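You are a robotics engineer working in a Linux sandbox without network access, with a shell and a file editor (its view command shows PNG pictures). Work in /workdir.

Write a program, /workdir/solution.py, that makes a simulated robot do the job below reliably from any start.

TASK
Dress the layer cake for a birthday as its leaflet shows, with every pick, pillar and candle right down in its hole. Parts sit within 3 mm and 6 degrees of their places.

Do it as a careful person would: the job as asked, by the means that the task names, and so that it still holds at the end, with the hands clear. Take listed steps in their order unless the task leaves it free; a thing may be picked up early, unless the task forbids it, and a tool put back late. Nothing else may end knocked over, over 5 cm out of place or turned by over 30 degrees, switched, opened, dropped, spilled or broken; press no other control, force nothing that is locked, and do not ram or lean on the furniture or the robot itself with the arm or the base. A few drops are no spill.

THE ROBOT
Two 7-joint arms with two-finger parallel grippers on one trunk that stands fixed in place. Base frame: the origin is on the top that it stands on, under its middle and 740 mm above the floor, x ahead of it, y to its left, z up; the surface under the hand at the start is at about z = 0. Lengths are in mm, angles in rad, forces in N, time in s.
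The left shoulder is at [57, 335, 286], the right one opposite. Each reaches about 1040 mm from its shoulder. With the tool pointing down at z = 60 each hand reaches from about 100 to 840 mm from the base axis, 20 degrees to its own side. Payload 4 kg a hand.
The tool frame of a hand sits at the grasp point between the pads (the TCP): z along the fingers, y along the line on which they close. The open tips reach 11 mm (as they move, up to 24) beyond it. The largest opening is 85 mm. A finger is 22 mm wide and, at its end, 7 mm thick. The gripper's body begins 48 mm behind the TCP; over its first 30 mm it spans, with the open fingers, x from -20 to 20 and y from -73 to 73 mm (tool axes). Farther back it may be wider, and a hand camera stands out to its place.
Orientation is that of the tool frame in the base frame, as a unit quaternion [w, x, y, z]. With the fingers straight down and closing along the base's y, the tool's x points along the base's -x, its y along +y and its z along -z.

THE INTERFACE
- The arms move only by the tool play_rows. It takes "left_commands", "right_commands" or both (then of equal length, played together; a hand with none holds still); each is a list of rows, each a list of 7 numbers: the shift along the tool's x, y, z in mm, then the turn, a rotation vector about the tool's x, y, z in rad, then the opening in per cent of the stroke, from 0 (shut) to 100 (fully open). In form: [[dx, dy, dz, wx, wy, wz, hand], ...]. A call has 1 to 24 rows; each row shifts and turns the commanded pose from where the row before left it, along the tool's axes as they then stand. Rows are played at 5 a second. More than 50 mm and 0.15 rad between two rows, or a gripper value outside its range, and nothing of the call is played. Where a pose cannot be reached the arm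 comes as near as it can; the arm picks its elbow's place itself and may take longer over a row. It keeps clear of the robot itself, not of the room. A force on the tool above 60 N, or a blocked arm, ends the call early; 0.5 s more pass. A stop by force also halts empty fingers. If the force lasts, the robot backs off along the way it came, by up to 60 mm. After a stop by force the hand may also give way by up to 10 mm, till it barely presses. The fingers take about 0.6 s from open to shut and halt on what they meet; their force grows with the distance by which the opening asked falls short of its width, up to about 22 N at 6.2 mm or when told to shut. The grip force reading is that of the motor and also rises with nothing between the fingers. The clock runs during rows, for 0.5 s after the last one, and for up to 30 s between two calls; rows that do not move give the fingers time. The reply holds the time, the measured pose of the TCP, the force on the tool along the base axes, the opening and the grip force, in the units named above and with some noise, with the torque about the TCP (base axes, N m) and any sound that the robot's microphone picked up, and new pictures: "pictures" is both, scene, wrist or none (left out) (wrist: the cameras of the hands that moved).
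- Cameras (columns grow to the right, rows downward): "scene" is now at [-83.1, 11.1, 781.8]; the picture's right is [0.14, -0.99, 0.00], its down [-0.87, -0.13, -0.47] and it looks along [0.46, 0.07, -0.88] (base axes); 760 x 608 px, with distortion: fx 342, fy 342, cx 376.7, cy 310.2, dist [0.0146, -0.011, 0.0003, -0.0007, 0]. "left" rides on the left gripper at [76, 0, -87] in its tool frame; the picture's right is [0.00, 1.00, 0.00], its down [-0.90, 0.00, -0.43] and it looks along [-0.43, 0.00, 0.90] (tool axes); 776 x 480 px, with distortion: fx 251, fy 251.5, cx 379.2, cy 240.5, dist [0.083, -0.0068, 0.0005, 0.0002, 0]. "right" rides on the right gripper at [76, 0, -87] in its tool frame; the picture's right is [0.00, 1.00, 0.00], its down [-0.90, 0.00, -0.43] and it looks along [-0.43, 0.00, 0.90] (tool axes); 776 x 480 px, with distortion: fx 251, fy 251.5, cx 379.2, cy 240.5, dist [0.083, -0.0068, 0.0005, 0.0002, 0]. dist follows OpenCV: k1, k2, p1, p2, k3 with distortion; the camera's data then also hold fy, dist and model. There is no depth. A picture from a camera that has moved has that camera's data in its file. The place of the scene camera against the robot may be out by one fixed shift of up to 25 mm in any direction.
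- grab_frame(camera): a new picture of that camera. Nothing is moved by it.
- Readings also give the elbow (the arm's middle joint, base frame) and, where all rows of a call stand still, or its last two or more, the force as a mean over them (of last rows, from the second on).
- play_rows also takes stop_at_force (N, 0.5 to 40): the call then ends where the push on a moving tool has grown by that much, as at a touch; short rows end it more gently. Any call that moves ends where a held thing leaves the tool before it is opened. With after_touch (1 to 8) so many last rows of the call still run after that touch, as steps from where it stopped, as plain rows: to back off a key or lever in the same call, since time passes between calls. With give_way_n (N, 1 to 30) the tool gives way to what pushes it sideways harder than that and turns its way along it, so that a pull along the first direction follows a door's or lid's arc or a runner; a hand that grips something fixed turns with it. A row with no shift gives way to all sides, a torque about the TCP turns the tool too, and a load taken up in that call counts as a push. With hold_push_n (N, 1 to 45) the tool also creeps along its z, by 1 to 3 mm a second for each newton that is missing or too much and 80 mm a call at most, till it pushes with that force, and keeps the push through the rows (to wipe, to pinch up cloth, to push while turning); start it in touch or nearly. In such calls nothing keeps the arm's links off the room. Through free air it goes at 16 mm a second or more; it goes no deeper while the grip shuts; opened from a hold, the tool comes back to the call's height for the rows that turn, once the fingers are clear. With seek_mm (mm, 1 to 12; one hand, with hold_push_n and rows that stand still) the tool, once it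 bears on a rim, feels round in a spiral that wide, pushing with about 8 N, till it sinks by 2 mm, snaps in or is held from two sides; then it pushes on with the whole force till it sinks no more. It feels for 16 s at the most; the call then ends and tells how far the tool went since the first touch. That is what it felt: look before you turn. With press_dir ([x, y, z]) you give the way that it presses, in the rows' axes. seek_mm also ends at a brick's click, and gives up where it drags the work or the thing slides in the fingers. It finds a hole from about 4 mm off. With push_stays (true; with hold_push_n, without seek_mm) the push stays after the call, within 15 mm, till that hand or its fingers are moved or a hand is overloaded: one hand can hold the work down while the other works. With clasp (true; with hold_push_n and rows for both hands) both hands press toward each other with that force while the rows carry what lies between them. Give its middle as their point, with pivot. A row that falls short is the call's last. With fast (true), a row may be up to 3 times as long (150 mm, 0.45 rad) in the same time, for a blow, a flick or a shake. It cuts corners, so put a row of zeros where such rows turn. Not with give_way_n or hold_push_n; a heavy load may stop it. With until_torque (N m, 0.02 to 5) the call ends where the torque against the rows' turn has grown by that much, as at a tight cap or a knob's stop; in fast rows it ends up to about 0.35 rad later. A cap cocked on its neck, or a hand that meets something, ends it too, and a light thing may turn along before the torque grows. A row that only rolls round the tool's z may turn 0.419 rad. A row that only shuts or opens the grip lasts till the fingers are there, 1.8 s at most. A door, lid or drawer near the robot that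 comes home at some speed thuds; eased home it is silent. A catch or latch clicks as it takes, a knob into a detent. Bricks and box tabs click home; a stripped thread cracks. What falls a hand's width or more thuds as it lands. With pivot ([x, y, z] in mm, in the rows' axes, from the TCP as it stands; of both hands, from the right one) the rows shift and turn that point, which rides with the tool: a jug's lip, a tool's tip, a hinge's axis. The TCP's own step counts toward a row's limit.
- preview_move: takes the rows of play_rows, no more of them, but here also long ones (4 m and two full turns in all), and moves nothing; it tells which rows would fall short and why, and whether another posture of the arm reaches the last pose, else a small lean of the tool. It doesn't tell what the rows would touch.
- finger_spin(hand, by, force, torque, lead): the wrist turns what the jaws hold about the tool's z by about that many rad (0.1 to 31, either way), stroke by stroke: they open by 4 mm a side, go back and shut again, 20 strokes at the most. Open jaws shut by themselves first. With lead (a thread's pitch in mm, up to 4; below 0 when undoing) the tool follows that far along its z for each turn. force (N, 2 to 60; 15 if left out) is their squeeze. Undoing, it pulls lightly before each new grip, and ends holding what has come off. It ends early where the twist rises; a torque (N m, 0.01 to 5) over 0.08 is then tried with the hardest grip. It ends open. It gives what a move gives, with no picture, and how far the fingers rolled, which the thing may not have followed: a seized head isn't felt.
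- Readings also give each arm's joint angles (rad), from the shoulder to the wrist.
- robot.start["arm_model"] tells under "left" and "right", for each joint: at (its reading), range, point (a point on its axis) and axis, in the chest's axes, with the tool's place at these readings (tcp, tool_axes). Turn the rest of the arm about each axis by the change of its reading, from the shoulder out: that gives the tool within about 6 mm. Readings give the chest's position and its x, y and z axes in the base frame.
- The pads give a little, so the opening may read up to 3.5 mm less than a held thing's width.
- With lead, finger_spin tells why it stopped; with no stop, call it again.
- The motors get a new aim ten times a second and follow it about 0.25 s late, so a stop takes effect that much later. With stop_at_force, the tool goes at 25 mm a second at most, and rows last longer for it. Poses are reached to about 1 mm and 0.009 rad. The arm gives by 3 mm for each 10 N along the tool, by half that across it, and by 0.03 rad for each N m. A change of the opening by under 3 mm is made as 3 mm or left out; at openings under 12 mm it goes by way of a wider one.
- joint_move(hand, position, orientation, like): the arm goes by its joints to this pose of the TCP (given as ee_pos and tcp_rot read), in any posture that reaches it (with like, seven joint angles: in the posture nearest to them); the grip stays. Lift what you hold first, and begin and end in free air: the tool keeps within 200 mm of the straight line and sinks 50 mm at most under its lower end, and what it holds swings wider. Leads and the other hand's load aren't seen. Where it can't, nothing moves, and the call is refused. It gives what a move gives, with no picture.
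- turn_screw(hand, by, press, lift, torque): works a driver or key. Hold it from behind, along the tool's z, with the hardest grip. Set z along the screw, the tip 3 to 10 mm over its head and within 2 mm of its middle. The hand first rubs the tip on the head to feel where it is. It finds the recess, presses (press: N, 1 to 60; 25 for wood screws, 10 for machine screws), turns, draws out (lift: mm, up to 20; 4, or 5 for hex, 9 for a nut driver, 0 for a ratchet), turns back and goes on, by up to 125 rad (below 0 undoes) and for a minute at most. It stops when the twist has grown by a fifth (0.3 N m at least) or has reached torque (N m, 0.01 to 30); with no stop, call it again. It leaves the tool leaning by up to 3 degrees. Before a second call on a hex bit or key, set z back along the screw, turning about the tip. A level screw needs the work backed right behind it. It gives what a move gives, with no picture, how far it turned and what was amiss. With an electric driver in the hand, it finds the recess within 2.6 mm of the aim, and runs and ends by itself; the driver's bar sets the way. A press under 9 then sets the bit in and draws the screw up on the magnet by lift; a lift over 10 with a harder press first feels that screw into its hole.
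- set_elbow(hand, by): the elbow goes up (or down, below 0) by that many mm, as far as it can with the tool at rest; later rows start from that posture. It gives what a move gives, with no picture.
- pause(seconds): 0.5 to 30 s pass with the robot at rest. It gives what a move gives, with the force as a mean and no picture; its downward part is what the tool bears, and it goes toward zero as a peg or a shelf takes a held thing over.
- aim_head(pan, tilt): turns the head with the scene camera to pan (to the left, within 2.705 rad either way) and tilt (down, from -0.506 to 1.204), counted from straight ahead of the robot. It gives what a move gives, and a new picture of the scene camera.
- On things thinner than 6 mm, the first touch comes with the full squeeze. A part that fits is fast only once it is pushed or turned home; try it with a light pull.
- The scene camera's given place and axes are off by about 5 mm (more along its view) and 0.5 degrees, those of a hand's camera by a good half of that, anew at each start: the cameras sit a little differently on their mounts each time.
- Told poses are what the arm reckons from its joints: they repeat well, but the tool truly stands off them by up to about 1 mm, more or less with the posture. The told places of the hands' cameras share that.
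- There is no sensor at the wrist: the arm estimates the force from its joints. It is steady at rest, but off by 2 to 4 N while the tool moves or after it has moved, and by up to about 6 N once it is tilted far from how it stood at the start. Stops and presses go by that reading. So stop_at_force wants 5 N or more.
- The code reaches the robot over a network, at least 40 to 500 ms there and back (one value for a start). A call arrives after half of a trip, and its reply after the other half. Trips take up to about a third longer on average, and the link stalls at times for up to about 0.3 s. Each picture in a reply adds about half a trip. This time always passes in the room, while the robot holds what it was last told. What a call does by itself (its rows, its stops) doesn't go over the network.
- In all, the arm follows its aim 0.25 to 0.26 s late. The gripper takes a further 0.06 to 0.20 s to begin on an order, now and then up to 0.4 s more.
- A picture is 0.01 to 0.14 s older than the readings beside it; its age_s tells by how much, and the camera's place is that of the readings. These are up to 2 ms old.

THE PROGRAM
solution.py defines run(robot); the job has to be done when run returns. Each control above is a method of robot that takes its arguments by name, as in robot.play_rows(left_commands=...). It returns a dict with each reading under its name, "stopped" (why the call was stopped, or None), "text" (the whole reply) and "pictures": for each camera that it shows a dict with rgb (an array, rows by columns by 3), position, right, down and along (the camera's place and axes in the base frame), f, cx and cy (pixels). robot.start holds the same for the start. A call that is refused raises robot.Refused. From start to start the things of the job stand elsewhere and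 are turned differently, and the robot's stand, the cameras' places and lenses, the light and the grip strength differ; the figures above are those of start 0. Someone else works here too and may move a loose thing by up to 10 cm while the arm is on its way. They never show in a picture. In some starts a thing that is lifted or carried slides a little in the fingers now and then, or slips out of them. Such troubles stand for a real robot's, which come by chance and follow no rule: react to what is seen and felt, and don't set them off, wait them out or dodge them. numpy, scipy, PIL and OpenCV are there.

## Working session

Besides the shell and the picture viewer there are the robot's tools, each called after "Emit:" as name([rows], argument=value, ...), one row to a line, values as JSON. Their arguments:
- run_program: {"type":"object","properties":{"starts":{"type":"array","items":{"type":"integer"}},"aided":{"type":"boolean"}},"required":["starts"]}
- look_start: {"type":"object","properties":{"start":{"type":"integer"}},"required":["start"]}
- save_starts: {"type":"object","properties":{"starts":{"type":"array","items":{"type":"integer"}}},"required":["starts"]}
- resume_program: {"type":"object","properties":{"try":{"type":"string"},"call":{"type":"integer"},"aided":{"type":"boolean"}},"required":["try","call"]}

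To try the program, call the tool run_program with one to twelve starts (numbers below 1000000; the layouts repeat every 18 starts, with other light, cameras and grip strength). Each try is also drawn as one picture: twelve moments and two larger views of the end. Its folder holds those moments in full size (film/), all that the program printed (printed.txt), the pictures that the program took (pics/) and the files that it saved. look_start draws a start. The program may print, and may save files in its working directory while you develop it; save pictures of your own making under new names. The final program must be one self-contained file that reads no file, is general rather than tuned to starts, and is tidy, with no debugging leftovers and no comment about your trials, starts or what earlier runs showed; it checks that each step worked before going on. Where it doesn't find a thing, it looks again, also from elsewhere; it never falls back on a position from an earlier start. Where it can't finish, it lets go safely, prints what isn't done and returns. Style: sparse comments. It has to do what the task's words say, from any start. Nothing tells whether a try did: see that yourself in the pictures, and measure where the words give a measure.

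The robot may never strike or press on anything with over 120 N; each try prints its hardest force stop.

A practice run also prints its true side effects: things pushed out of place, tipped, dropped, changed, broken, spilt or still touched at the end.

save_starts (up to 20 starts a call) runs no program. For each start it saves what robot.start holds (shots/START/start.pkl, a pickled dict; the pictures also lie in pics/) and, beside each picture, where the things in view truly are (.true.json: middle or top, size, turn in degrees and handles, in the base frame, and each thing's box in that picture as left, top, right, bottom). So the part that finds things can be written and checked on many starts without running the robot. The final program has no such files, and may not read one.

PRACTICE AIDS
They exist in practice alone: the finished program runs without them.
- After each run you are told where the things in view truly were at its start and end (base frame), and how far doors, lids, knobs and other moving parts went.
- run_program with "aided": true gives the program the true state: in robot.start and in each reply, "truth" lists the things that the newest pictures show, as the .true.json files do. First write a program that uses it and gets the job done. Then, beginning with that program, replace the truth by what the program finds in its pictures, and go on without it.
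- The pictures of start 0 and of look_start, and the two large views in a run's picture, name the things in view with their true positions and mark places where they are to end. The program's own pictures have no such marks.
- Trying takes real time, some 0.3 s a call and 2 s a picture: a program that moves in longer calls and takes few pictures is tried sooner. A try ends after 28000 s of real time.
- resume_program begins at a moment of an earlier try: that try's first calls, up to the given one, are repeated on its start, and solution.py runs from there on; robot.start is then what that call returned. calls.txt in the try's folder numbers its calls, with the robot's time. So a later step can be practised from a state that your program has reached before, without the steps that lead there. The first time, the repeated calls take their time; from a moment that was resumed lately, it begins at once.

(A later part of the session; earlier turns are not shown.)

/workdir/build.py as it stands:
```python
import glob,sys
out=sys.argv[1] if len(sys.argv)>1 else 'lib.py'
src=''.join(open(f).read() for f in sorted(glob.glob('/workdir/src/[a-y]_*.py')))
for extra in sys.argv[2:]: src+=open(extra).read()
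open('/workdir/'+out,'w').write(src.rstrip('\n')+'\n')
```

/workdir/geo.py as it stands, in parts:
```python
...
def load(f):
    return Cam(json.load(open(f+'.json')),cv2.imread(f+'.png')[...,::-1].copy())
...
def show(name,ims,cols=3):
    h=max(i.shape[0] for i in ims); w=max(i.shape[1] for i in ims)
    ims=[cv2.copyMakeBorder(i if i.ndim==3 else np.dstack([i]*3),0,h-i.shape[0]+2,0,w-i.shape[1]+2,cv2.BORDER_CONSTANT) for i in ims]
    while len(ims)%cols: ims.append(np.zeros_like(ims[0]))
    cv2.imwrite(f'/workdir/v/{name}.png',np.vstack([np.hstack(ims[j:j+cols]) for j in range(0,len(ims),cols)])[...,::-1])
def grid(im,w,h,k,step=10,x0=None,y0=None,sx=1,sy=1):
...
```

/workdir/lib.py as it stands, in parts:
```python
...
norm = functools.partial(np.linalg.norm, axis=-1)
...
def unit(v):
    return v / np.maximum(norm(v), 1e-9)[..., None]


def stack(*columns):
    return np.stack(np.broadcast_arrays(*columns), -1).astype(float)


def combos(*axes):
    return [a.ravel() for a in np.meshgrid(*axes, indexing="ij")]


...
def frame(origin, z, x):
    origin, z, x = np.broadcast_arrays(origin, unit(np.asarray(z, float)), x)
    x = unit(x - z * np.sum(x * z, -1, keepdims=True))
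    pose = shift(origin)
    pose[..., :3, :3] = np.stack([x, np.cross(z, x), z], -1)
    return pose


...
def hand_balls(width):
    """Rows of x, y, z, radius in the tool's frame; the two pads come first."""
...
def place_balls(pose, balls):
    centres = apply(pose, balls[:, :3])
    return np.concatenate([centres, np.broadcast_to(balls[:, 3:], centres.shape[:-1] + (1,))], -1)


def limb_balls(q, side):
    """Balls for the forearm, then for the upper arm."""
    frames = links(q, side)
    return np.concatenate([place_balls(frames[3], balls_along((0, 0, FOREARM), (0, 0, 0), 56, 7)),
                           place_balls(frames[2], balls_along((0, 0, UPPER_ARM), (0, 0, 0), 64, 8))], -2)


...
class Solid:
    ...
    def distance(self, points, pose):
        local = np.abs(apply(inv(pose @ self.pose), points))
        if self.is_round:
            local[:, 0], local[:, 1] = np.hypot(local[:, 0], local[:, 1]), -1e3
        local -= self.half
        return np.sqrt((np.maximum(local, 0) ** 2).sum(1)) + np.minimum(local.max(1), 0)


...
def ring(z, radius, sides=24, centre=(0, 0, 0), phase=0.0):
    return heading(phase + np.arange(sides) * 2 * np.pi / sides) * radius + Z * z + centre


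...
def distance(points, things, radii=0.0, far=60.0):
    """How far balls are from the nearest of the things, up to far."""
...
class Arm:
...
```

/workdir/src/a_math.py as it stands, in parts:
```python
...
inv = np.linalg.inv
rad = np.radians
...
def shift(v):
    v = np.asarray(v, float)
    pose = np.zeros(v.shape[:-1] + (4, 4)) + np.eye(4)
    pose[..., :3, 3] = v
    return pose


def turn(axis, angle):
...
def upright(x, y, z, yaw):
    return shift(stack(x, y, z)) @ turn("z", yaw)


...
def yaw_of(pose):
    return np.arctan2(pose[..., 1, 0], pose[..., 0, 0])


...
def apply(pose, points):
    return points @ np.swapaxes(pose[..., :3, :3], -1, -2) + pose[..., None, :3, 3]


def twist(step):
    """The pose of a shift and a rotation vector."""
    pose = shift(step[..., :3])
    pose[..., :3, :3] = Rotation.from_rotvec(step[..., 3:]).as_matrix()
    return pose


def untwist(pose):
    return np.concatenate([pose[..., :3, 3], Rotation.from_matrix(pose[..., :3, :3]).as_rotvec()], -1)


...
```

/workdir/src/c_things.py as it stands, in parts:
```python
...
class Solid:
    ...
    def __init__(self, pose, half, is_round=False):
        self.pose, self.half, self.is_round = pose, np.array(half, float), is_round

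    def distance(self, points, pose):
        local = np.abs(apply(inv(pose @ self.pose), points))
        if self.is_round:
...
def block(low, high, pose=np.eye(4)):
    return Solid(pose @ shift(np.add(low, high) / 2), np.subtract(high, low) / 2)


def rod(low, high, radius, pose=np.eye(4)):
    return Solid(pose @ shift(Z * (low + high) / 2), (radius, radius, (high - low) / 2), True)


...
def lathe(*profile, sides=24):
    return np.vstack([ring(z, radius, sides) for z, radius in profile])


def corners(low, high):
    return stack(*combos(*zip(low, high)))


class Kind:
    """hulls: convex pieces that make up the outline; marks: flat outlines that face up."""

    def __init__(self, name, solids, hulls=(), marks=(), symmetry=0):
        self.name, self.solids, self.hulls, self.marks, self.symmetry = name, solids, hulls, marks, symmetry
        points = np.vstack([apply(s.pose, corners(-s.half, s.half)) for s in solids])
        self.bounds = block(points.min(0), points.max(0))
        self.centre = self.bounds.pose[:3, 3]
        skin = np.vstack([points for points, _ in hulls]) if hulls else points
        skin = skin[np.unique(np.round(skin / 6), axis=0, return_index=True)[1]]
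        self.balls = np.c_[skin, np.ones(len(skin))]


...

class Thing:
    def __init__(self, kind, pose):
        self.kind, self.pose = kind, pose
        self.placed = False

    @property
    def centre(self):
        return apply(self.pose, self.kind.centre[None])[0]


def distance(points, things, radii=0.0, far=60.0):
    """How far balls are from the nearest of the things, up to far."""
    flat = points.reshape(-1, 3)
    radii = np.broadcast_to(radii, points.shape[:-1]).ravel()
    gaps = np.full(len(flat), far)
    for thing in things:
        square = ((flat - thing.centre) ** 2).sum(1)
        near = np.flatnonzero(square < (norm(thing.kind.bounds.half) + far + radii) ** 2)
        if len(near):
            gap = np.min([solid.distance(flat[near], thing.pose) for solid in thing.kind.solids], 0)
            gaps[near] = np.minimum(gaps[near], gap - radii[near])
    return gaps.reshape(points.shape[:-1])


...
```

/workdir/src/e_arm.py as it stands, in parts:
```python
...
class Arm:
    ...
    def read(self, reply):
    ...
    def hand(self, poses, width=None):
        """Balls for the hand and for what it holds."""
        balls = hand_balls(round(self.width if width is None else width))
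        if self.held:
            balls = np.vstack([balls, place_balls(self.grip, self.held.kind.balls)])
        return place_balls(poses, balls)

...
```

View /workdir/v/a.png

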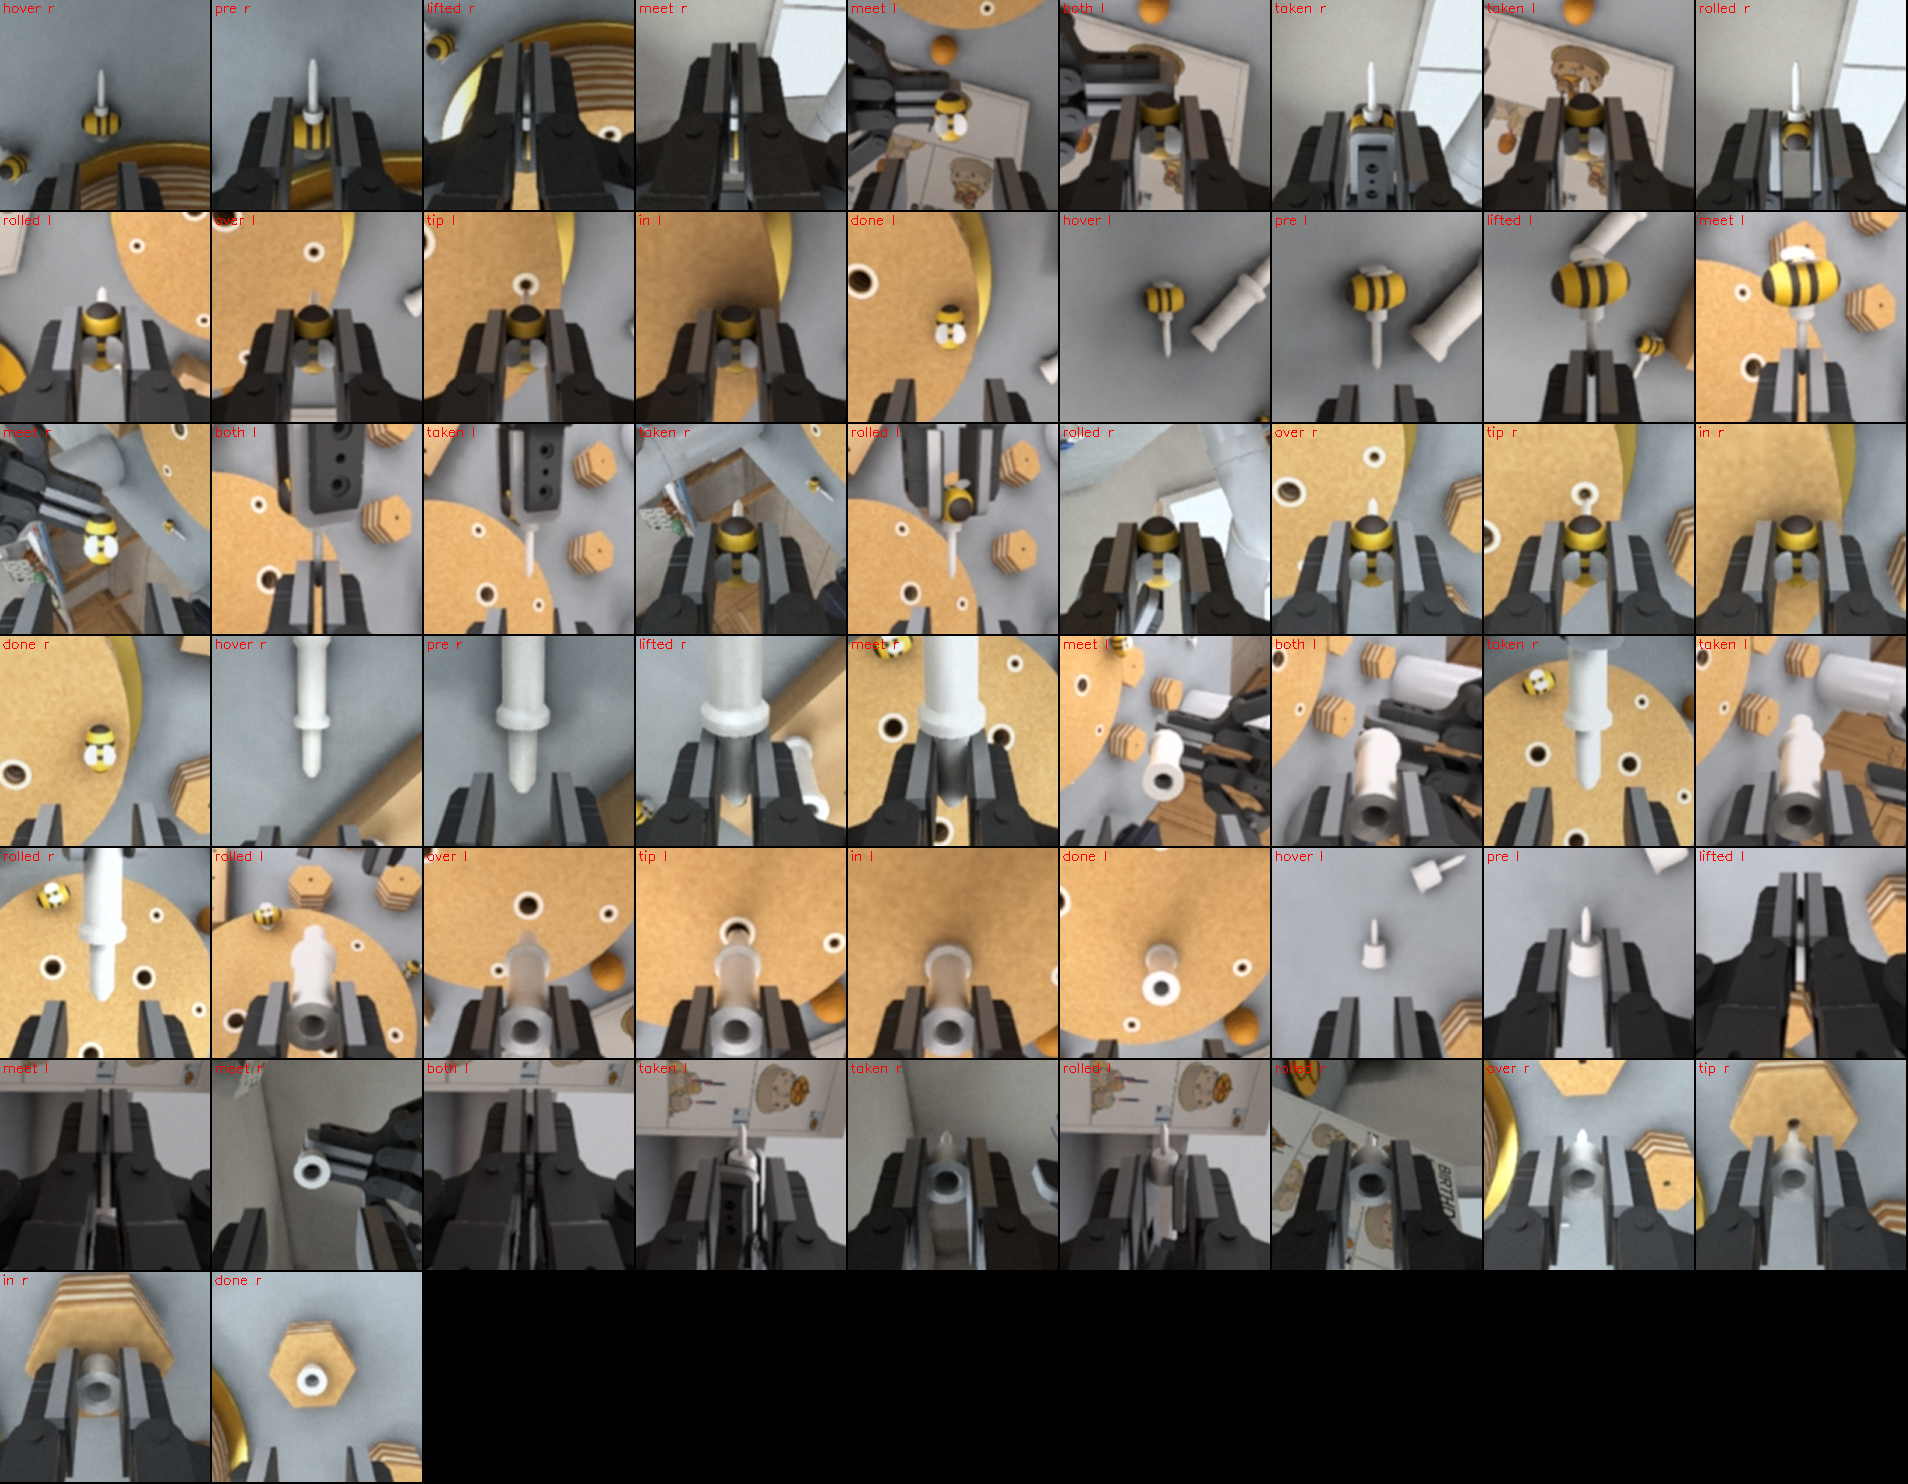

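```bash
cd /workdir/src && cat > d_view.py <<'EOF'
# ---------------------------------------------------------------- pictures

def ramp(value, low, high):
    return np.clip((value - low) / (high - low), 0, 1)


def chroma(rgb):
    logs = np.log(rgb + 12)
    return logs[..., 0] - logs[..., 1], logs[..., 1] - logs[..., 2]


def lookup(image, pixels):
    flat = pixels.reshape(-1, 2).astype(np.float32)
    padded = np.resize(flat, (len(flat) // 1000 + 1, 1000, 2))
    values = cv2.remap(image, padded, None, cv2.INTER_LINEAR, borderMode=cv2.BORDER_REPLICATE)
    return values.reshape((-1,) + image.shape[2:])[:len(flat)].reshape(pixels.shape[:-1] + image.shape[2:])


class Camera:
    """What has been learnt about a camera: how it sits on its mount, and its colour cast."""

    def __init__(self, name):
        self.name, self.mount, self.gain = name, np.eye(4), None
        self.doubt = 15.0 if name == "scene" else 3.0


class View:
    def __init__(self, camera, picture, arms):
        self.camera, self.raw = camera, picture["rgb"]
        self.told = frame(np.array(picture["position"], float), picture["along"], np.array(picture["right"], float))
        self.focal = np.array([picture["f"], picture.get("fy", picture["f"])])
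        self.middle = np.array([picture["cx"], picture["cy"]])
        self.lens = np.array(picture.get("dist", np.zeros(5)), float)
        self.size = np.array(self.raw.shape[1::-1])
        self.tools = {arm.name: arm.pose for arm in arms}
        self.robot = np.vstack([np.vstack([place_balls(arm.pose, hand_balls(round(arm.width))),
                                           limb_balls(arm.q, arm.side)]) for arm in arms])
        self.robot = self.robot[norm(self.robot[:, :3] - self.eye) > self.robot[:, 3] + 6]
        if camera.gain is None:
            camera.gain = self.grey_balance()

    @property
    def pose(self):
        return self.told @ self.camera.mount

    @property
    def eye(self):
        return self.pose[:3, 3]

    def local(self, points):
        pose = self.pose
        return (points - pose[:3, 3]) @ pose[:3, :3]

    def project(self, points):
        return self.pixels(self.local(points))

    def pixels(self, local):
        depth = np.maximum(local[..., 2], 1.0)
        x, y = local[..., 0] / depth, local[..., 1] / depth
        k1, k2, p1, p2, k3 = self.lens
        square = np.minimum(x * x + y * y, 6)
        radial = 1 + square * (k1 + square * (k2 + square * k3))
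        return stack(x * radial + 2 * p1 * x * y + p2 * (square + 2 * x * x),
                     y * radial + 2 * p2 * x * y + p1 * (square + 2 * y * y)) * self.focal + self.middle

    def scale(self, points):
        """Pixels to the mm."""
        return self.focal[0] / norm(points - self.eye)

    def frames(self, pixels):
        return (np.abs(pixels - self.size / 2) < self.size / 2 - 5).all(-1)

    def shows(self, points, things):
        """Which points are in the picture with neither the robot nor one of the things in front."""
        ray, far = unit(points - self.eye), norm(points - self.eye)
        centres = self.robot[:, :3] - self.eye
        along = np.clip(ray @ centres.T, 0, far[:, None] - 3)
        miss = (centres ** 2).sum(1) - 2 * along * (ray @ centres.T) + along ** 2
        seen = self.frames(self.project(points)) & (miss > (self.robot[:, 3] + 0.5) ** 2).all(1)
        back = np.minimum(2.5 + np.geomspace(2, 420, 26) - 2, far[seen, None] - 130).clip(2.5)
        probes = points[seen, None] - ray[seen, None] * back[..., None]
        seen[seen] = (distance(probes, things, far=1.0) > 0).all(1)
        return seen

    def grey_balance(self):
        """Gains that make the table's top grey; it is what most of the picture shows around the robot."""
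        pixels = self.project(stack(*combos(np.arange(0, 520, 8), np.arange(-500, 500, 8)), 0))
        colours = lookup(cv2.blur(self.raw, (3, 3)), pixels[self.frames(pixels)]).astype(float)
        colours = colours[colours.max(1) > 60]
        hues = stack(*chroma(colours))
        crowd = (norm(hues[::20, None] - hues) < 0.025).sum(1) * (norm(hues[::20]) < 0.28)
        grey = colours[norm(hues - hues[::20][crowd.argmax()]) < 0.04].mean(0)
        return (grey.mean() / grey).astype(np.float32)

    @functools.cached_property
    def rgb(self):
        return cv2.GaussianBlur(self.raw * self.camera.gain, (0, 0), 0.7)


EOF
cd /workdir; python build.py; cat > ds.py <<'EOF'
from lib import *
import pickle,json
from geo import show
np.set_printoptions(precision=2,suppress=True,linewidth=200)
class Rb:
    def __init__(s,o): s.start=o
def start_views(n):
    o=pickle.load(open(f'/workdir/shots/{n}/start.pkl','rb')); arms=[Arm(Rb(o),k,[]) for k in('left','right')]
    return [View(Camera(k),o['pictures'][k],arms) for k in('scene','left','right')]
def truth(n): return json.load(open(f'/workdir/shots/{n}/pics/000_scene.true.json'))['things']
EOF
python - <<'EOF'
from ds import *
ims=[]
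for n in range(18):
    V=start_views(n); T=truth(n); out=[]
    for v in V[:2]:
        def c(P): 
            P=np.array(P,float).reshape(-1,3); P=P[v.shows(P,[])]
            if not len(P): return '-'
            x=np.median(lookup(v.rgb,v.project(P)),0); a,b=chroma(x); return f'{a:.2f},{b:.2f},{x[1]:.0f}'
        ck=np.array(T[0]['centre'])*[1,1,2]; pl=[t for t in T if 'plate' in t['name']][0]['centre']
        out+=[v.camera.gain,'cake',c(ring(0,70)+ck),'plate',c(ring(0,50)+np.array(pl)*[1,1,0]+13*Z),'tab',c(ring(0,170)+ck*[1,1,0])]
    print(n,*out)
    if n in(2,4,10,12): 
        v=V[0]; a,b=chroma(v.rgb); ims+=[(np.dstack([ramp(a,-.2,.7),ramp(b,-.2,1.8),ramp(a+b,0,.3)])*255).astype(np.uint8)]
show('a',ims,2)
EOF
```

```text
0 [1.02 1.01 0.97] cake 0.22,0.40,183 plate 0.33,1.16,125 tab 0.01,0.16,160 [1. 1. 1.] cake 0.09,0.39,231 plate 0.32,1.15,161 tab 0.03,0.05,191
1 [1.01 1.   0.99] cake 0.26,0.44,147 plate 0.35,1.15,108 tab -0.00,0.10,131 [1.04 1.   0.97] cake 0.21,0.40,190 plate 0.31,1.17,149 tab 0.01,-0.00,164
2 [1.09 0.99 0.93] cake 0.24,0.41,203 plate 0.33,1.20,157 tab 0.03,0.12,181 [1.01 1.   0.99] cake 0.21,0.40,202 plate 0.32,1.19,158 tab -0.01,0.13,175
3 [1.02 1.   0.99] cake 0.26,0.44,146 plate 0.35,1.18,115 tab 0.04,0.00,130 [0.99 1.   1.01] cake 0.16,0.40,214 plate 0.30,1.17,184 tab 0.02,0.06,201
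4 [1.04 1.01 0.96] cake 0.25,0.41,193 plate 0.33,1.22,165 tab 0.02,0.11,179 [1.1  0.99 0.92] cake 0.24,0.41,183 plate 0.33,1.18,158 tab 0.01,0.01,163
5 [1.01 1.   0.98] cake 0.25,0.44,163 plate 0.32,1.17,126 tab 0.03,0.09,147 [1.07 0.99 0.94] cake 0.22,0.40,199 plate 0.32,1.12,148 tab 0.08,0.04,167
6 [1.04 1.   0.97] cake 0.22,0.40,191 plate 0.34,1.13,127 tab -0.00,0.13,171 [1.03 1.   0.97] cake 0.21,0.39,207 plate 0.33,1.16,149 tab -0.00,-0.01,182
7 [1.05 1.   0.96] cake 0.25,0.44,185 plate 0.33,1.13,138 tab 0.00,0.14,168 [1. 1. 1.] cake 0.23,0.43,108 plate 0.33,1.15,84 tab 0.00,0.00,89
8 [1.04 1.   0.97] cake 0.26,0.44,152 plate 0.35,1.13,109 tab 0.00,0.05,134 [1.06 1.   0.95] cake 0.22,0.40,203 plate 0.32,1.13,146 tab 0.01,0.02,182
9 [1.01 1.01 0.98] cake 0.21,0.40,199 plate 0.31,1.18,159 tab 0.04,0.06,180 [1.03 1.   0.97] cake 0.23,0.40,197 plate 0.31,1.15,172 tab -0.01,-0.01,184
10 [1.04 1.   0.96] cake 0.26,0.44,143 plate 0.35,1.11,90 tab 0.00,0.01,121 [1.03 1.   0.98] cake 0.24,0.42,184 plate 0.33,1.10,122 tab 0.07,0.02,159
11 [1.02 1.01 0.97] cake 0.26,0.44,157 plate 0.37,1.17,107 tab 0.03,0.14,143 [1.01 1.01 0.98] cake 0.19,0.38,190 plate 0.33,1.16,131 tab -0.00,0.01,167
12 [0.99 1.   1.01] cake 0.25,0.45,154 plate 0.35,1.17,118 tab 0.02,0.01,138 [1.01 1.   0.99] cake 0.23,0.41,184 plate 0.32,1.17,150 tab 0.00,0.01,165
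13 [1.03 1.   0.97] cake 0.26,0.44,155 plate 0.31,1.22,133 tab 0.04,0.12,141 [0.99 1.   1.01] cake 0.22,0.39,171 plate 0.30,1.11,150 tab 0.03,0.13,155
14 [0.99 1.   1.01] cake 0.23,0.42,198 plate 0.31,1.16,164 tab 0.02,0.08,180 [1. 1. 1.] cake 0.24,0.43,164 plate 0.29,0.96,139 tab 0.01,0.00,142
15 [1.02 0.99 0.99] cake 0.25,0.43,183 plate 0.34,1.17,134 tab -0.00,0.07,158 [1.03 0.99 0.97] cake 0.23,0.41,187 plate 0.32,1.11,136 tab -0.00,0.01,172
16 [0.99 1.   1.01] cake 0.26,0.45,156 plate 0.35,1.12,107 tab 0.03,0.04,132 [1.03 1.   0.97] cake 0.21,0.40,196 plate 0.32,1.09,134 tab -0.00,0.06,175
17 [1.04 1.   0.96] cake 0.25,0.44,162 plate 0.33,1.17,128 tab 0.02,0.00,147 [1.03 1.   0.98] cake 0.24,0.42,176 plate 0.33,1.15,141 tab -0.00,0.01,162
```

View /workdir/v/a.png

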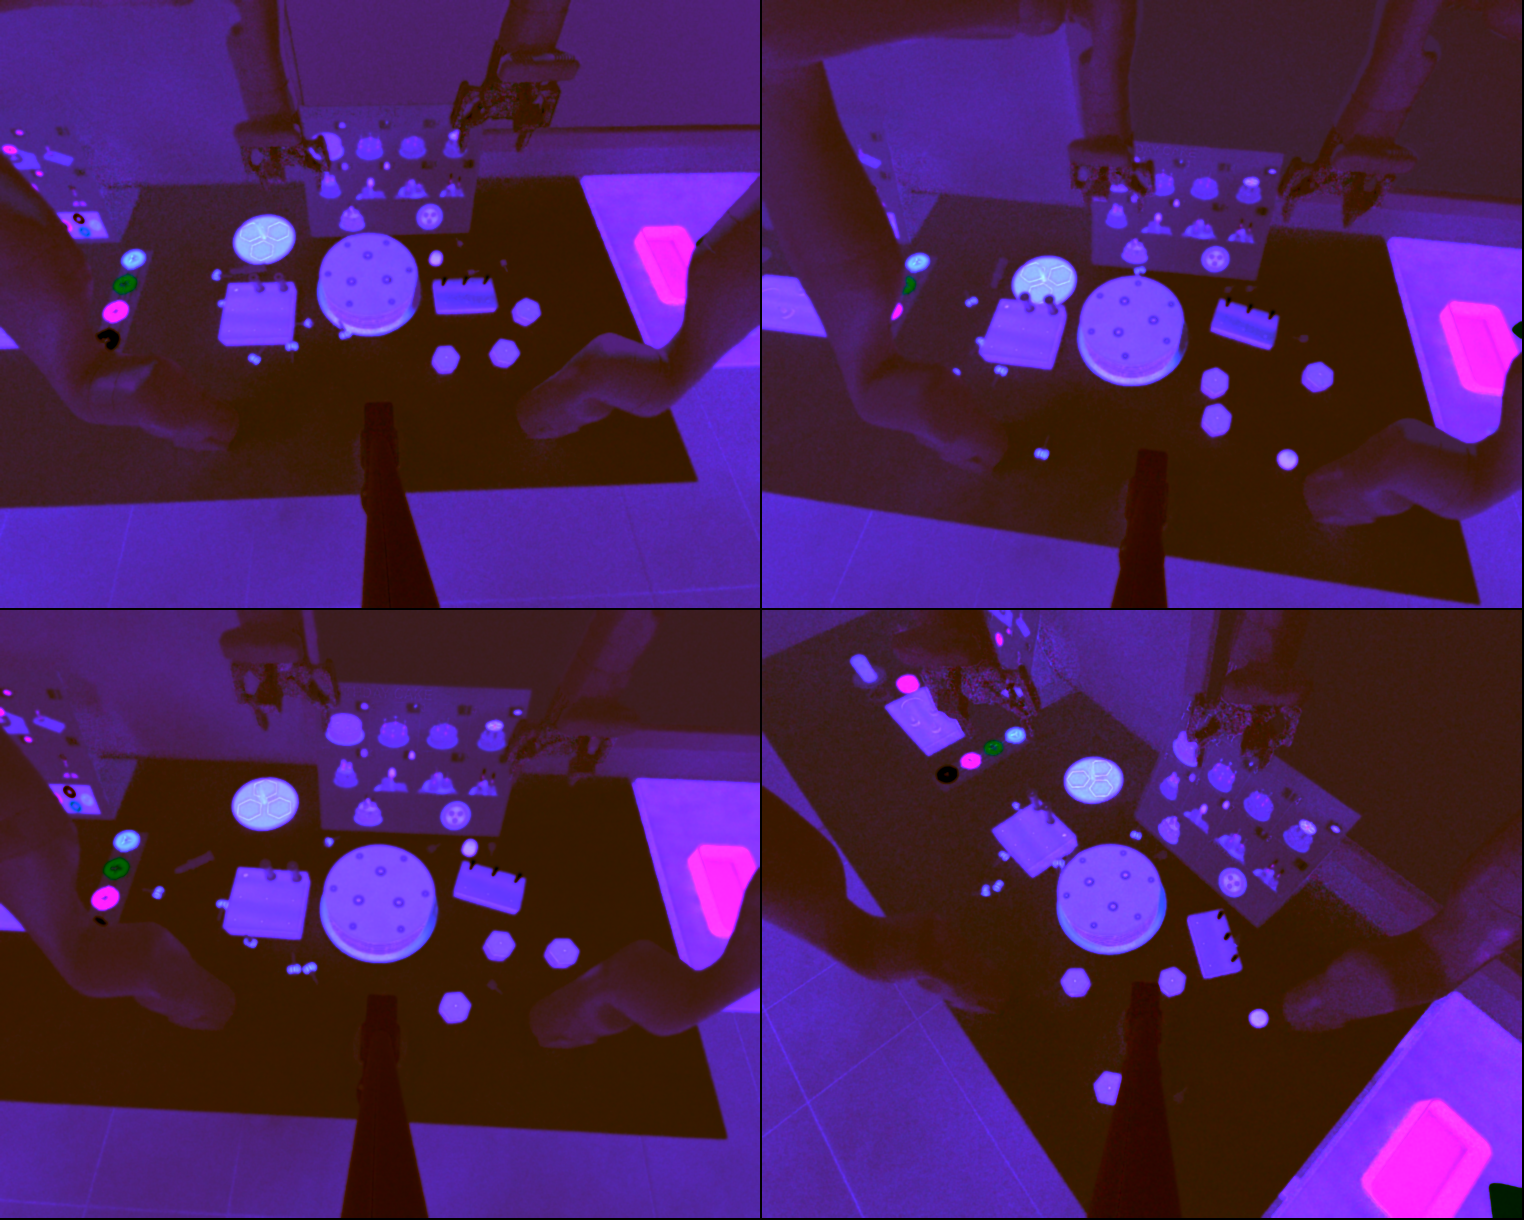

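```bash
cd /workdir/src && python - <<'EOF'
s=open('c_things.py').read()
a=s.index('class Kind:'); b=s.index('class Thing:')
new='''def grid(xs, ys, zs):
    return stack(*combos(xs, ys, zs))


class Kind:
    """A sort of thing, in its own frame.

    hulls are the convex pieces of its outline and marks are flat outlines that face up, each with
    its colour; dots are points with the colour that shows there and the weight of that."""

    def __init__(self, name, solids, hulls=(), marks=(), dots=(), symmetry=0):
        self.name, self.solids, self.hulls, self.marks, self.dots = name, solids, hulls, marks, dots
        self.symmetry = symmetry
        points = np.vstack([solid.skin for solid in solids])
        self.bounds = block(points.min(0), points.max(0))
        self.centre, self.radius = self.bounds.pose[:3, 3], norm(self.bounds.half)
        skin = np.vstack([points for points, _ in hulls]) if hulls else points
        skin = skin[np.unique(np.round(skin / 6), axis=0, return_index=True)[1]]
        self.balls = np.c_[skin, np.ones(len(skin))]


def rack(x, y, z):
    edge = np.vstack([grid((-1, 1), np.linspace(-1, 1, 7), 0), grid(np.linspace(-1, 1, 7), (-1, 1), 0)])
    return Kind("rack", [block((-x, -y, 0), (x, y, z))], [(corners((-x, -y, 0), (x, y, z)), "tan")],
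                dots=[(edge * [x - 5, y - 5, 0] + Z * level, "tan", 0.5) for level in (5, z)]
                + [(edge * [x + 12, y + 12, 0] + Z * z, "tan", -0.5)], symmetry=2)


CAKE_TOP, PLATE_TOP, HEX_TOP = 78.0, 13.5, 36.0
BEE_HOLES = ring(CAKE_TOP, 92, 6, phase=np.pi / 6)
PILLAR_HOLES = ring(CAKE_TOP, 46, 3)
CELLS = ring(PLATE_TOP, 42, 3)
BEE_BODY = shift(39 * Z) @ turn("y", np.pi / 2)
FACE = turn("y", rad(33.6))

CAKE = Kind("cake", [rod(0, CAKE_TOP, 110), rod(0, 4, 125)], [(lathe((4, 110), (CAKE_TOP, 110), sides=72), "tan")],
            [(ring(0, 6.4, centre=c), "white") for c in BEE_HOLES]
            + [(ring(0, 10.4, centre=c), "white") for c in PILLAR_HOLES],
            [(lathe((CAKE_TOP, 20), (CAKE_TOP, 70), (CAKE_TOP, 104), (15, 104)), "tan", 1),
             (ring(CAKE_TOP, 122), "tan", -0.4), (np.vstack([PILLAR_HOLES, BEE_HOLES]), "tan", -0.4)], symmetry=3)
BEE = Kind("bee", [rod(0, 26, 2), rod(26, 32, 4.5), rod(-14, 14, 8, BEE_BODY), block((-5, -8, 45), (5, 8, 50))],
           [(lathe((0, 0.8), (4.5, 2), (26, 2)), "white"), (lathe((26, 4.5), (32, 4.5)), "white"),
            (apply(BEE_BODY, lathe((-14, 4), (-10.7, 6.3), (-5, 7.8), (0, 8), (5, 7.8), (10.7, 6.3), (14, 4))), "bee"),
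            (lathe((46, 7.5), (50, 7.5), sides=12), None)],
           dots=[(apply(BEE_BODY, lathe((-9, 4), (0, 5), (9, 4), sides=4)), "bee", 1),
                 (grid(0, 0, np.arange(3, 30, 2.5)), "white", 1)], symmetry=2)
HOLDER = Kind("holder", [rod(0, 18, 2), rod(18, 33, 8.3)],
              [(lathe((0, 0.8), (4, 2), (18, 2)), "white"), (lathe((18, 6.5), (21, 7.5), (30, 7.5)), "white"),
               (lathe((30, 7.5), (33, 9)), "white")], [(ring(33, 4.4), "dark")],
              [(lathe((20.5, 5), (26, 5), (31, 6), sides=6), "white", 1.2), (grid(0, 0, np.arange(3, 18, 2)), "white", 0.8)])
PILLAR = Kind("pillar", [rod(0, 35, 6), rod(35, 41, 11), rod(41, 81, 8), rod(81, 86, 11)],
              [(lathe((0, 3), (7, 6), (35, 6)), "white"), (lathe((35, 11), (39.5, 11), (42, 8)), "white"),
               (lathe((42, 8), (79, 8)), "white"), (lathe((79, 8), (83, 11), (86, 11)), "white")],
              [(ring(86, 4.7), "dark")],
              [(lathe((4, 1), (14, 3), (25, 3), (37.5, 8), (50, 5.5), (62, 5.5), (74, 5.5), (84, 8), sides=6), "white", 2)])
CANDLE = Kind("candle", [rod(0, 59, 4)], [(lathe((0, 3.5), (1, 4), (48, 4), (54, 1.5)), "blue")],
              dots=[(lathe(*[(z, 2) for z in range(2, 51, 6)], sides=3), "blue", 2)])
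HIVE = Kind("hive", [rod(0, 40, 16)], [(lathe((0, 15), (8, 16), (20, 15), (30, 11), (37, 5.5), (40, 1)), "orange")],
            dots=[(lathe((3, 12), (20, 12), (35, 3), sides=8), "hive", 2)])
HEXAGON = Kind("hexagon cake", [block((-14.5, -25, 0), (14.5, 25, HEX_TOP), turn("z", a)) for a in rad([0, 60, 120])],
               [(lathe((0, 28.87), (HEX_TOP, 28.87), sides=6), "tan")], [(ring(HEX_TOP, 2.6), "dark")],
               [(lathe((4, 25), (HEX_TOP, 25), sides=6), "tan", 1), (ring(HEX_TOP, 32, 6, phase=np.pi / 6), "tan", -0.5)],
               symmetry=6)
PLATE = Kind("plate", [rod(0, 18, 77), rod(18, 73, 6)],
             [(lathe((9.5, 77), (PLATE_TOP, 77), sides=60), "orange"), (lathe((PLATE_TOP, 6), (73, 6)), None)],
             [(ring(2.2, 31.2, 6, c), "line") for c in CELLS],
             [(lathe((PLATE_TOP, 72), (PLATE_TOP, 40)), "orange", 1), (ring(PLATE_TOP, 86), "orange", -0.5),
              (np.vstack([ring(2.2, 27, 6, c, np.pi / 6) for c in CELLS]), "line", 1)], symmetry=3)
BIG_RACK, SMALL_RACK = rack(70, 75, 42), rack(40, 70, 28)
LEAFLET = Kind("leaflet", [block((0, -215, 0), (200, 215, 355), FACE), block((225, -3000, 0), (1000, 3000, 2000))],
               [(apply(FACE, corners((0, -210, 0), (0, 210, 350))), "paper")],
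               dots=[(apply(FACE, grid(0, (-195, -160, -30, 0, 30, 160, 195), (14, 50, 90))), "paper", 1),
                     (grid(-14, np.linspace(-200, 200, 9), 0), "table", 0.6),
                     (grid((20, 70), (-250, 250), 0), "table", 0.4)], symmetry=1)
TRUNK = Kind("trunk", [rod(0, 45, 50), block((-92, -30, 40), (77, 30, 122)),
                       block((-32, -18, 0), (32, 18, 190), shift((-17, 0, 115)) @ turn("y", rad(-15))),
                       block((-125, -20, 280), (-28, 20, 640))]
             + [rod(0, 240, 50, shift((60, 330 * side, 0))) for side in (-1, 1)])
HEAD = Kind("head", [block((-170, -100, 640), (-10, 100, 870))])


'''
s=s[:a]+new+s[b:]
s=s.replace('''        self.pose, self.half, self.is_round = pose, np.array(half, float), is_round
''','''        self.pose, self.half, self.is_round = pose, np.array(half, float), is_round
        rim = lathe((-half[2], half[0]), (half[2], half[0])) if is_round else corners(-self.half, self.half)
        self.skin = apply(pose, rim)
''').replace("norm(thing.kind.bounds.half) + far","thing.kind.radius + far")
open('c_things.py','w').write(s)
s=open('d_view.py').read()
s=s.rstrip('\n')+'''

    @functools.cached_property
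    def colours(self):
        """For each colour, how much each pixel has it, from 0 to 1."""
        red, yellow = chroma(self.rgb)
        green, blue = self.rgb[..., 1], self.rgb[..., 2]
        scale = self.focal[0] / max(self.eye[2], 150)

        def bump(image, operation, size):
            kernel = np.ones((int(size * scale) | 1,) * 2, np.uint8)
            return cv2.morphologyEx(np.log(image + 12), operation, kernel)

        grey = ramp(red + yellow, 0.5, 0.3) * ramp(red, -0.2, -0.1)
        stripes = ramp(bump(green, cv2.MORPH_BLACKHAT, 9), 0.08, 0.3)
        golden = ramp(yellow, 0.3, 0.55) * ramp(red, 0.42, 0.3) * ramp(yellow - 2 * red, -0.05, 0.15)
        level = np.log(cv2.medianBlur(np.where(grey > 0.5, blue, np.median(blue[grey > 0.5])).clip(0, 255).astype(np.uint8),
                                      min(int(45 * scale), 99) | 1) + 12.0).astype(np.float32)
        return {"tan": ramp(yellow, 0.17, 0.27) * ramp(yellow, 0.9, 0.7) * ramp(red, 0.02, 0.06) * ramp(red, 0.52, 0.44),
                "orange": ramp(yellow, 0.55, 0.8) * ramp(red, 0.16, 0.24),
                "hive": ramp(yellow, 0.5, 0.75) * ramp(red, 0.33, 0.43),
                "bee": ramp(cv2.GaussianBlur(golden, (0, 0), 1.8 * scale), 0.1, 0.45)
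                * ramp(cv2.GaussianBlur(stripes, (0, 0), 2.5 * scale), 0.03, 0.2),
                "white": grey * ramp(np.log(self.rgb[..., 0] + 12) - level, 0.03, 0.16),
                "blue": ramp(red, -0.1, -0.3),
                "line": stripes,
                "paper": ramp(red + yellow, 0.04, 0.09) * ramp(red + yellow, 0.3, 0.2),
                "table": ramp(red + yellow, 0.09, 0.04) * ramp(green, 40, 70)}

    def cover(self, things, margin=2.0):
        """Where the picture shows neither the robot nor one of the things."""
        free = np.zeros(self.raw.shape[:2], np.uint8)
        free[4:-4, 4:-4] = 1
        shapes = [apply(t.pose, s.skin) for t in things for s in t.kind.solids if s.half.max() < 500]
        sphere = np.vstack([ring(np.sin(a), np.cos(a), 8) for a in (-1.1, -0.4, 0.4, 1.1)])
        for points in shapes + [ball[:3] + sphere * (ball[3] + 1) for ball in self.robot]:
            local = self.local(points)
            local = local[local[:, 2] > 10]
            if len(local) > 3 and (norm(local[:, :2]) < 2.5 * local[:, 2]).any():
                hull = cv2.convexHull(self.pixels(local).clip(-3e4, 3e4).round().astype(np.int32))
                cv2.fillConvexPoly(free, hull, 0)
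        size = int(2 * margin * self.focal[0] / max(self.eye[2], 150)) | 1
        return cv2.erode(free, np.ones((size, size), np.uint8)).astype(np.float32)


# ---------------------------------------------------------------- fitting a thing to pictures

# The mix of red, green and blue in which each colour is brighter than what lies around it.
CONTRAST = {"white": (0.1, 0.2, 0.7), "dark": (-0.4, -0.4, -0.2), "tan": (0.5, 0, -0.7), "orange": (0.4, 0, -0.8),
            "bee": (0, -0.1, -0.9), "blue": (-0.9, -0.1, 0.1), "paper": (0.8, 0.2, -0.3), "line": (-0.5, -0.5, 0)}
RIM_COLOURS = list(CONTRAST)


def outline(kind, pose, view, things):
    """The visible points on a thing's outline: own frame, normals in the picture, colours."""
    eye = apply(inv(pose), view.eye[None])[0]
    marks = [(points, colour) for points, colour in kind.marks if unit(eye - points[0])[2] > 0.35]
    rims = []
    for points, colour in [*kind.hulls, *marks]:
        local = view.local(apply(pose, points))
        if local[:, 2].min() < 15:
            return np.zeros((0, 3)), np.zeros((0, 2)), np.zeros(0, int)
        flat = local[:, :2] / local[:, 2:] * view.focal
        order = cv2.convexHull(flat.astype(np.float32), returnPoints=False)[:, 0]
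        order = np.append(order, order[0])
        along = np.diff(flat[order], axis=0)
        rims.append((points[order], flat[order], unit(along[:, ::-1] * [1, -1]), np.cumsum(np.r_[0, norm(along)]), colour))
    found = []
    for index, (points, flat, _, length, colour) in enumerate(rims):
        count = int(np.clip(length[-1] / 2.5, 8, 110))
        at = np.interp((np.arange(count) + 0.5) * length[-1] / count, length, np.arange(len(length)))
        side, part = at.astype(int), (at % 1)[:, None]
        here = flat[side] + part * (flat[side + 1] - flat[side])
        keep = np.full(count, colour is not None)
        for other, (_, rim, normals, _, tint) in enumerate(rims[:len(kind.hulls)]):
            if other != index and (index < len(kind.hulls) or tint is None):
                keep &= (here @ normals.T - (rim[:-1] * normals).sum(1)).max(1) > 0.7
        step = (points[side + 1] - points[side])[keep]
        found.append((points[side][keep] + part[keep] * step, unit(step),
                      np.full(keep.sum(), RIM_COLOURS.index(colour or "white"))))
    points, steps, colours = map(np.concatenate, zip(*found))
    seen = view.shows(apply(pose, points), things)
    points, steps = points[seen], steps[seen]
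    along = view.project(apply(pose, points + 0.2 * steps)) - view.project(apply(pose, points))
    return points, unit(along[:, ::-1] * [1, -1]), colours[seen]


def find_edges(view, pixels, normals, colours, span):
    """How far along its normal each point's edge lies, in pixels, and how clear it is, from 0 to 1."""
    offsets = np.arange(-span - 2, span + 2.1, 0.5)
    profile = lookup(view.rgb, pixels[:, None] + normals[:, None] * offsets[:, None])
    own = (profile * np.array(list(CONTRAST.values()))[colours, None]).sum(-1)
    response = np.maximum(own[:, 2:-4] - own[:, 4:-2], 0.3 * norm(profile[:, 2:-4] - profile[:, 4:-2]))
    lines = colours == RIM_COLOURS.index("line")
    response[lines] = (own[:, 3:-3] - (own[:, :-6] + own[:, 6:]) / 2)[lines].clip(0)
    offsets, rows = offsets[3:-3], np.arange(len(pixels))
    before, here, after = response[:, :-2], response[:, 1:-1], response[:, 2:]
    peaks = np.where((here >= before) & (here > after), here, 0)
    best = (np.sqrt(peaks) * np.exp(-(offsets[1:-1] / span) ** 2)).argmax(1)
    before, here, after = before[rows, best], here[rows, best], after[rows, best]
    offset = offsets[best + 1] + 0.25 * ((after - before) / np.maximum(2 * here - before - after, 1e-3)).clip(-1, 1)
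    strength = (peaks[rows, best] / (0.035 * (profile.mean((1, 2)) + 25))) ** 2
    return offset, strength / (1 + strength)


def fit(kind, pose, views, things, doubt, carrier=None, spans=(5, 4, 3, 2, 1.2, 0.8)):
    """Moves a pose till the outline lies on the edges in the views.

    doubt holds how far each of the pose's shifts and turns may be off, along its own axes. With a
    carrier, the pose is that in this hand. Returns the pose, the share of the outline that
    is matched, and how many points that rests on."""
    middle = shift(kind.centre)
    prior = pose @ middle
    carriers = [view.tools[carrier.name] if carrier else np.eye(4) for view in views]
    slips = np.zeros((len(views), 3))
    slip_doubt = np.repeat([0.1 if carrier and view.camera.name == carrier.name else view.camera.doubt
                            for view in views], 3)
    stiffness = np.diag(1 / np.concatenate([doubt, slip_doubt]) ** 2)
    matched = count = 0
    for span in spans:
        square = stiffness.copy()
        force = -stiffness @ np.concatenate([untwist(inv(prior) @ pose @ middle), slips.ravel()])
        matched = count = 0
        for i, view in enumerate(views):
            world = shift(slips[i]) @ carriers[i] @ pose
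            points, normals, colours = outline(kind, world, view, things)
            if len(points) < 6:
                continue
            places = apply(world, points)
            pixels = view.project(places)
            scale = view.scale(places.mean(0))
            reach = max(span * scale, 1.5)
            offset, clear = find_edges(view, pixels, normals, colours, reach)
            slope = np.einsum("knp,np->nk", view.project(places + 0.1 * np.eye(3)[:, None]) - pixels, normals) / 0.1
            own = slope @ world[:3, :3]
            jacobian = np.zeros((len(points), len(square)))
            jacobian[:, :3], jacobian[:, 3:6] = own, np.cross(points - kind.centre, own)
            jacobian[:, 6 + 3 * i:9 + 3 * i] = slope
            weight = clear / (1 + (offset / (0.4 * reach)) ** 2) / (0.5 + 0.3 * reach) ** 2
            square += jacobian.T @ (jacobian * weight[:, None])
            force += jacobian.T @ (weight * offset)
            matched += (clear * np.exp(-(offset / (0.7 + 0.35 * scale)) ** 2)).sum()
            count += len(points)
        step = np.linalg.solve(square, force)
        pose = pose @ middle @ twist(step[:6]) @ inv(middle)
        slips += step[6:].reshape(-1, 3)
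    return pose, matched / max(count, 1), count


def standing(doubt, turning=0.3):
    return np.array([doubt, doubt, 0.3, 0.002, 0.002, turning])


def loose(doubt, turning):
    return np.array([doubt] * 3 + [turning] * 3)


class Evidence:
    """What some views tell about the places that the known things leave free."""

    def __init__(self, views, things):
        self.views, self.free = views, [view.cover(things) for view in views]

    def sharpness(self, points):
        """For each view, the pixels to the mm with which it shows each point."""
        sharp = []
        for view, free in zip(self.views, self.free):
            local = view.local(points)
            steep = ramp(unit(view.eye - points)[..., 2], 0.3, 0.75)
            sharp.append(lookup(free, view.pixels(local)) * view.scale(points) * steep * (local[..., 2] > 20))
        return np.array(sharp)

    def vote(self, dots, poses, most=99):
        """How well the colours speak for each of the poses."""
        middles = poses[:, :3, 3]
        weights = self.sharpness(np.vstack([apply(poses[::len(poses) // 20 + 1], d[0]).reshape(-1, 3) for d in dots])).mean(1)
        total, trust = np.zeros(len(middles)), 1e-6
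        for i in np.argsort(-weights)[:most]:
            view = self.views[i]
            for points, colour, weight in dots:
                signed = (2 * view.colours[colour] - 1) * self.free[i]
                total += weights[i] * weight * lookup(signed, view.project(apply(poses, points))).mean(1)
            trust += weights[i]
        return total / trust / sum(abs(d[2]) for d in dots)


'''
open('d_view.py','w').write(s)
EOF
cd /workdir; python build.py; cat >> ds.py <<'EOF'
def overlay(v,kind,pose,things=(),k=3,half=None,img=None,label=''):
    c=apply(pose,kind.centre[None])[0]; u=v.project(c).round(); half=half or int(kind.radius*v.scale(c)*1.05+8)
    k=k if img is None else img/(2*half)
    im=cv2.resize(cv2.getRectSubPix(v.raw,(2*half,2*half),tuple(map(float,u-.5))),None,fx=k,fy=k,interpolation=cv2.INTER_CUBIC)
    p,n,col=outline(kind,pose,v,things)
    for a in (v.project(apply(pose,p))-u+half+.5)*k-.5: cv2.circle(im,tuple((a*16).round().astype(int).tolist()),10,(255,0,0),-1,cv2.LINE_AA,4)
    cv2.putText(im,label,(2,11),0,.4,(0,0,255),1); return im
EOF
python - <<'EOF'
from ds import *
import time
ims=[]
for n in range(18):
    V=start_views(n); T=truth(n); t0=time.time(); tr=[Thing(TRUNK,np.eye(4))]
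    E=Evidence(V[:1],tr)
    P=upright(*combos(np.arange(150,600,12.),np.arange(-350,400,12.),0,0)); s=E.vote(CAKE.dots[:2],P); p=P[s.argmax()]
    P=p@upright(*combos(np.arange(-12,13,3.),np.arange(-12,13,3.),0,rad(np.arange(-60,60,4.)))); s=E.vote(CAKE.dots,P); p=P[s.argmax()]
    V[0].camera.doubt=.01
    p,m,c=fit(CAKE,p,V[:1],tr,np.array([20,20,20,.002,.002,.3]),spans=(8,6,4,3,2,2)); cake=Thing(CAKE,p)
    E=Evidence(V[:1],tr+[cake])
    a,x,y=combos(rad(np.arange(-80,81,4.)),np.arange(120,420,10.),np.arange(-300,301,15.))
    P=shift(p[:3,3])@turn('z',a)@shift(stack(x,y,0)); s2=E.vote(LEAFLET.dots,P); l0=P[s2.argmax()]
    l,m2,c2=fit(LEAFLET,l0,V[:1],tr+[cake],standing(20),spans=(16,12,8,6,4,3))
    print(n,p[:3,3]-np.array(T[0]['centre'])*[1,1,0],f'yaw {np.degrees(yaw_of(p)):.1f} {T[0]["yaw"]+90} {s.max():.2f} {m:.2f} {c}','leaf',(inv(l)@p)[:2,3],f'{np.degrees(yaw_of(l)):.1f} {s2.max():.2f} {m2:.2f} {c2} t {time.time()-t0:.1f}')
    if n%3==0: ims.append(overlay(V[0],LEAFLET,l@shift([0,0,0]),tr,half=200,img=500) if 0 else None); im=V[0].raw.copy()
    if n%3==0:
        for k,pp in((CAKE,p),(LEAFLET,l)):
            for a in V[0].project(apply(pp,outline(k,pp,V[0],tr)[0])): cv2.circle(im,tuple(a.round().astype(int).tolist()),0,(255,0,0),-1)
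        ims[-1]=cv2.resize(im[40:400,200:600],None,fx=1.5,fy=1.5)
show('a',ims,3)
EOF
```

```text
0 [ 4.18  9.91 12.53] yaw 0.1 0.0 0.60 0.64 187 leaf [-208.77   55.31] 0.1 0.95 0.36 103 t 0.2
1 [-5.13 13.5  13.71] yaw -0.1 0.0 0.58 0.63 191 leaf [-199.22   54.04] 0.2 1.00 0.44 84 t 0.2
2 [  0.56 -11.88  16.91] yaw 0.5 2.0 0.63 0.62 188 leaf [-170.56   67.33] -0.6 0.81 0.36 92 t 0.2
3 [-12.56 -11.16  -0.74] yaw -4.9 -5.0 0.60 0.64 188 leaf [-219.32   83.37] 0.9 0.91 0.50 86 t 0.2
4 [ 7.2  10.53 -4.05] yaw 29.4 270.0 0.64 0.61 190 leaf [-197.83   73.46] 0.4 0.94 0.40 85 t 0.2
5 [12.08  1.13  3.62] yaw 1.7 0.0 0.59 0.48 191 leaf [-208.69   53.86] -0.2 0.99 0.51 77 t 0.2
6 [11.97 -7.14 15.52] yaw -0.1 0.0 0.70 0.62 193 leaf [-189.93   41.77] -0.2 0.84 0.40 89 t 0.2
7 [-4.07  7.37 19.48] yaw -59.5 0.0 0.55 0.58 186 leaf [-176.79  147.75] 4.5 0.92 0.43 93 t 0.2
8 [-4.07 -8.42  4.33] yaw 0.2 0.0 0.54 0.65 186 leaf [-203.62   68.99] 0.8 1.00 0.47 82 t 0.2
9 [3.06 5.06 5.73] yaw 0.0 0.0 0.64 0.67 190 leaf [-199.81   97.08] 0.3 0.99 0.42 95 t 0.2
10 [-3.07 -0.15  2.74] yaw -0.8 -1.0 0.59 0.64 193 leaf [-204.29   68.66] -0.5 0.98 0.35 96 t 0.2
11 [ 3.09  5.36 -0.3 ] yaw -0.2 0.0 0.61 0.70 187 leaf [-207.16   64.6 ] -0.2 0.84 0.47 96 t 0.2
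12 [-4.36  2.03 14.21] yaw -44.7 -45.0 0.53 0.69 191 leaf [-205.98   61.88] -44.4 0.90 0.48 96 t 0.3
13 [-5.43  3.69 14.63] yaw -0.0 0.0 0.60 0.64 190 leaf [-168.15  147.72] 3.0 0.90 0.40 93 t 0.2
14 [7.49 4.29 2.63] yaw 0.2 0.0 0.64 0.61 184 leaf [-206.75   67.54] 0.4 0.97 0.41 92 t 0.2
15 [14.94 -1.63  9.66] yaw -0.5 0.0 0.62 0.58 187 leaf [-207.52   54.67] -0.1 0.96 0.41 87 t 0.2
16 [-6.33 -2.48  7.2 ] yaw 1.5 2.0 0.55 0.66 184 leaf [-206.45   61.33] 0.1 1.00 0.48 81 t 0.2
17 [-1.11 -7.01  1.69] yaw 0.0 0.0 0.60 0.63 184 leaf [-185.89  108.73] 0.5 1.00 0.45 97 t 0.2
```

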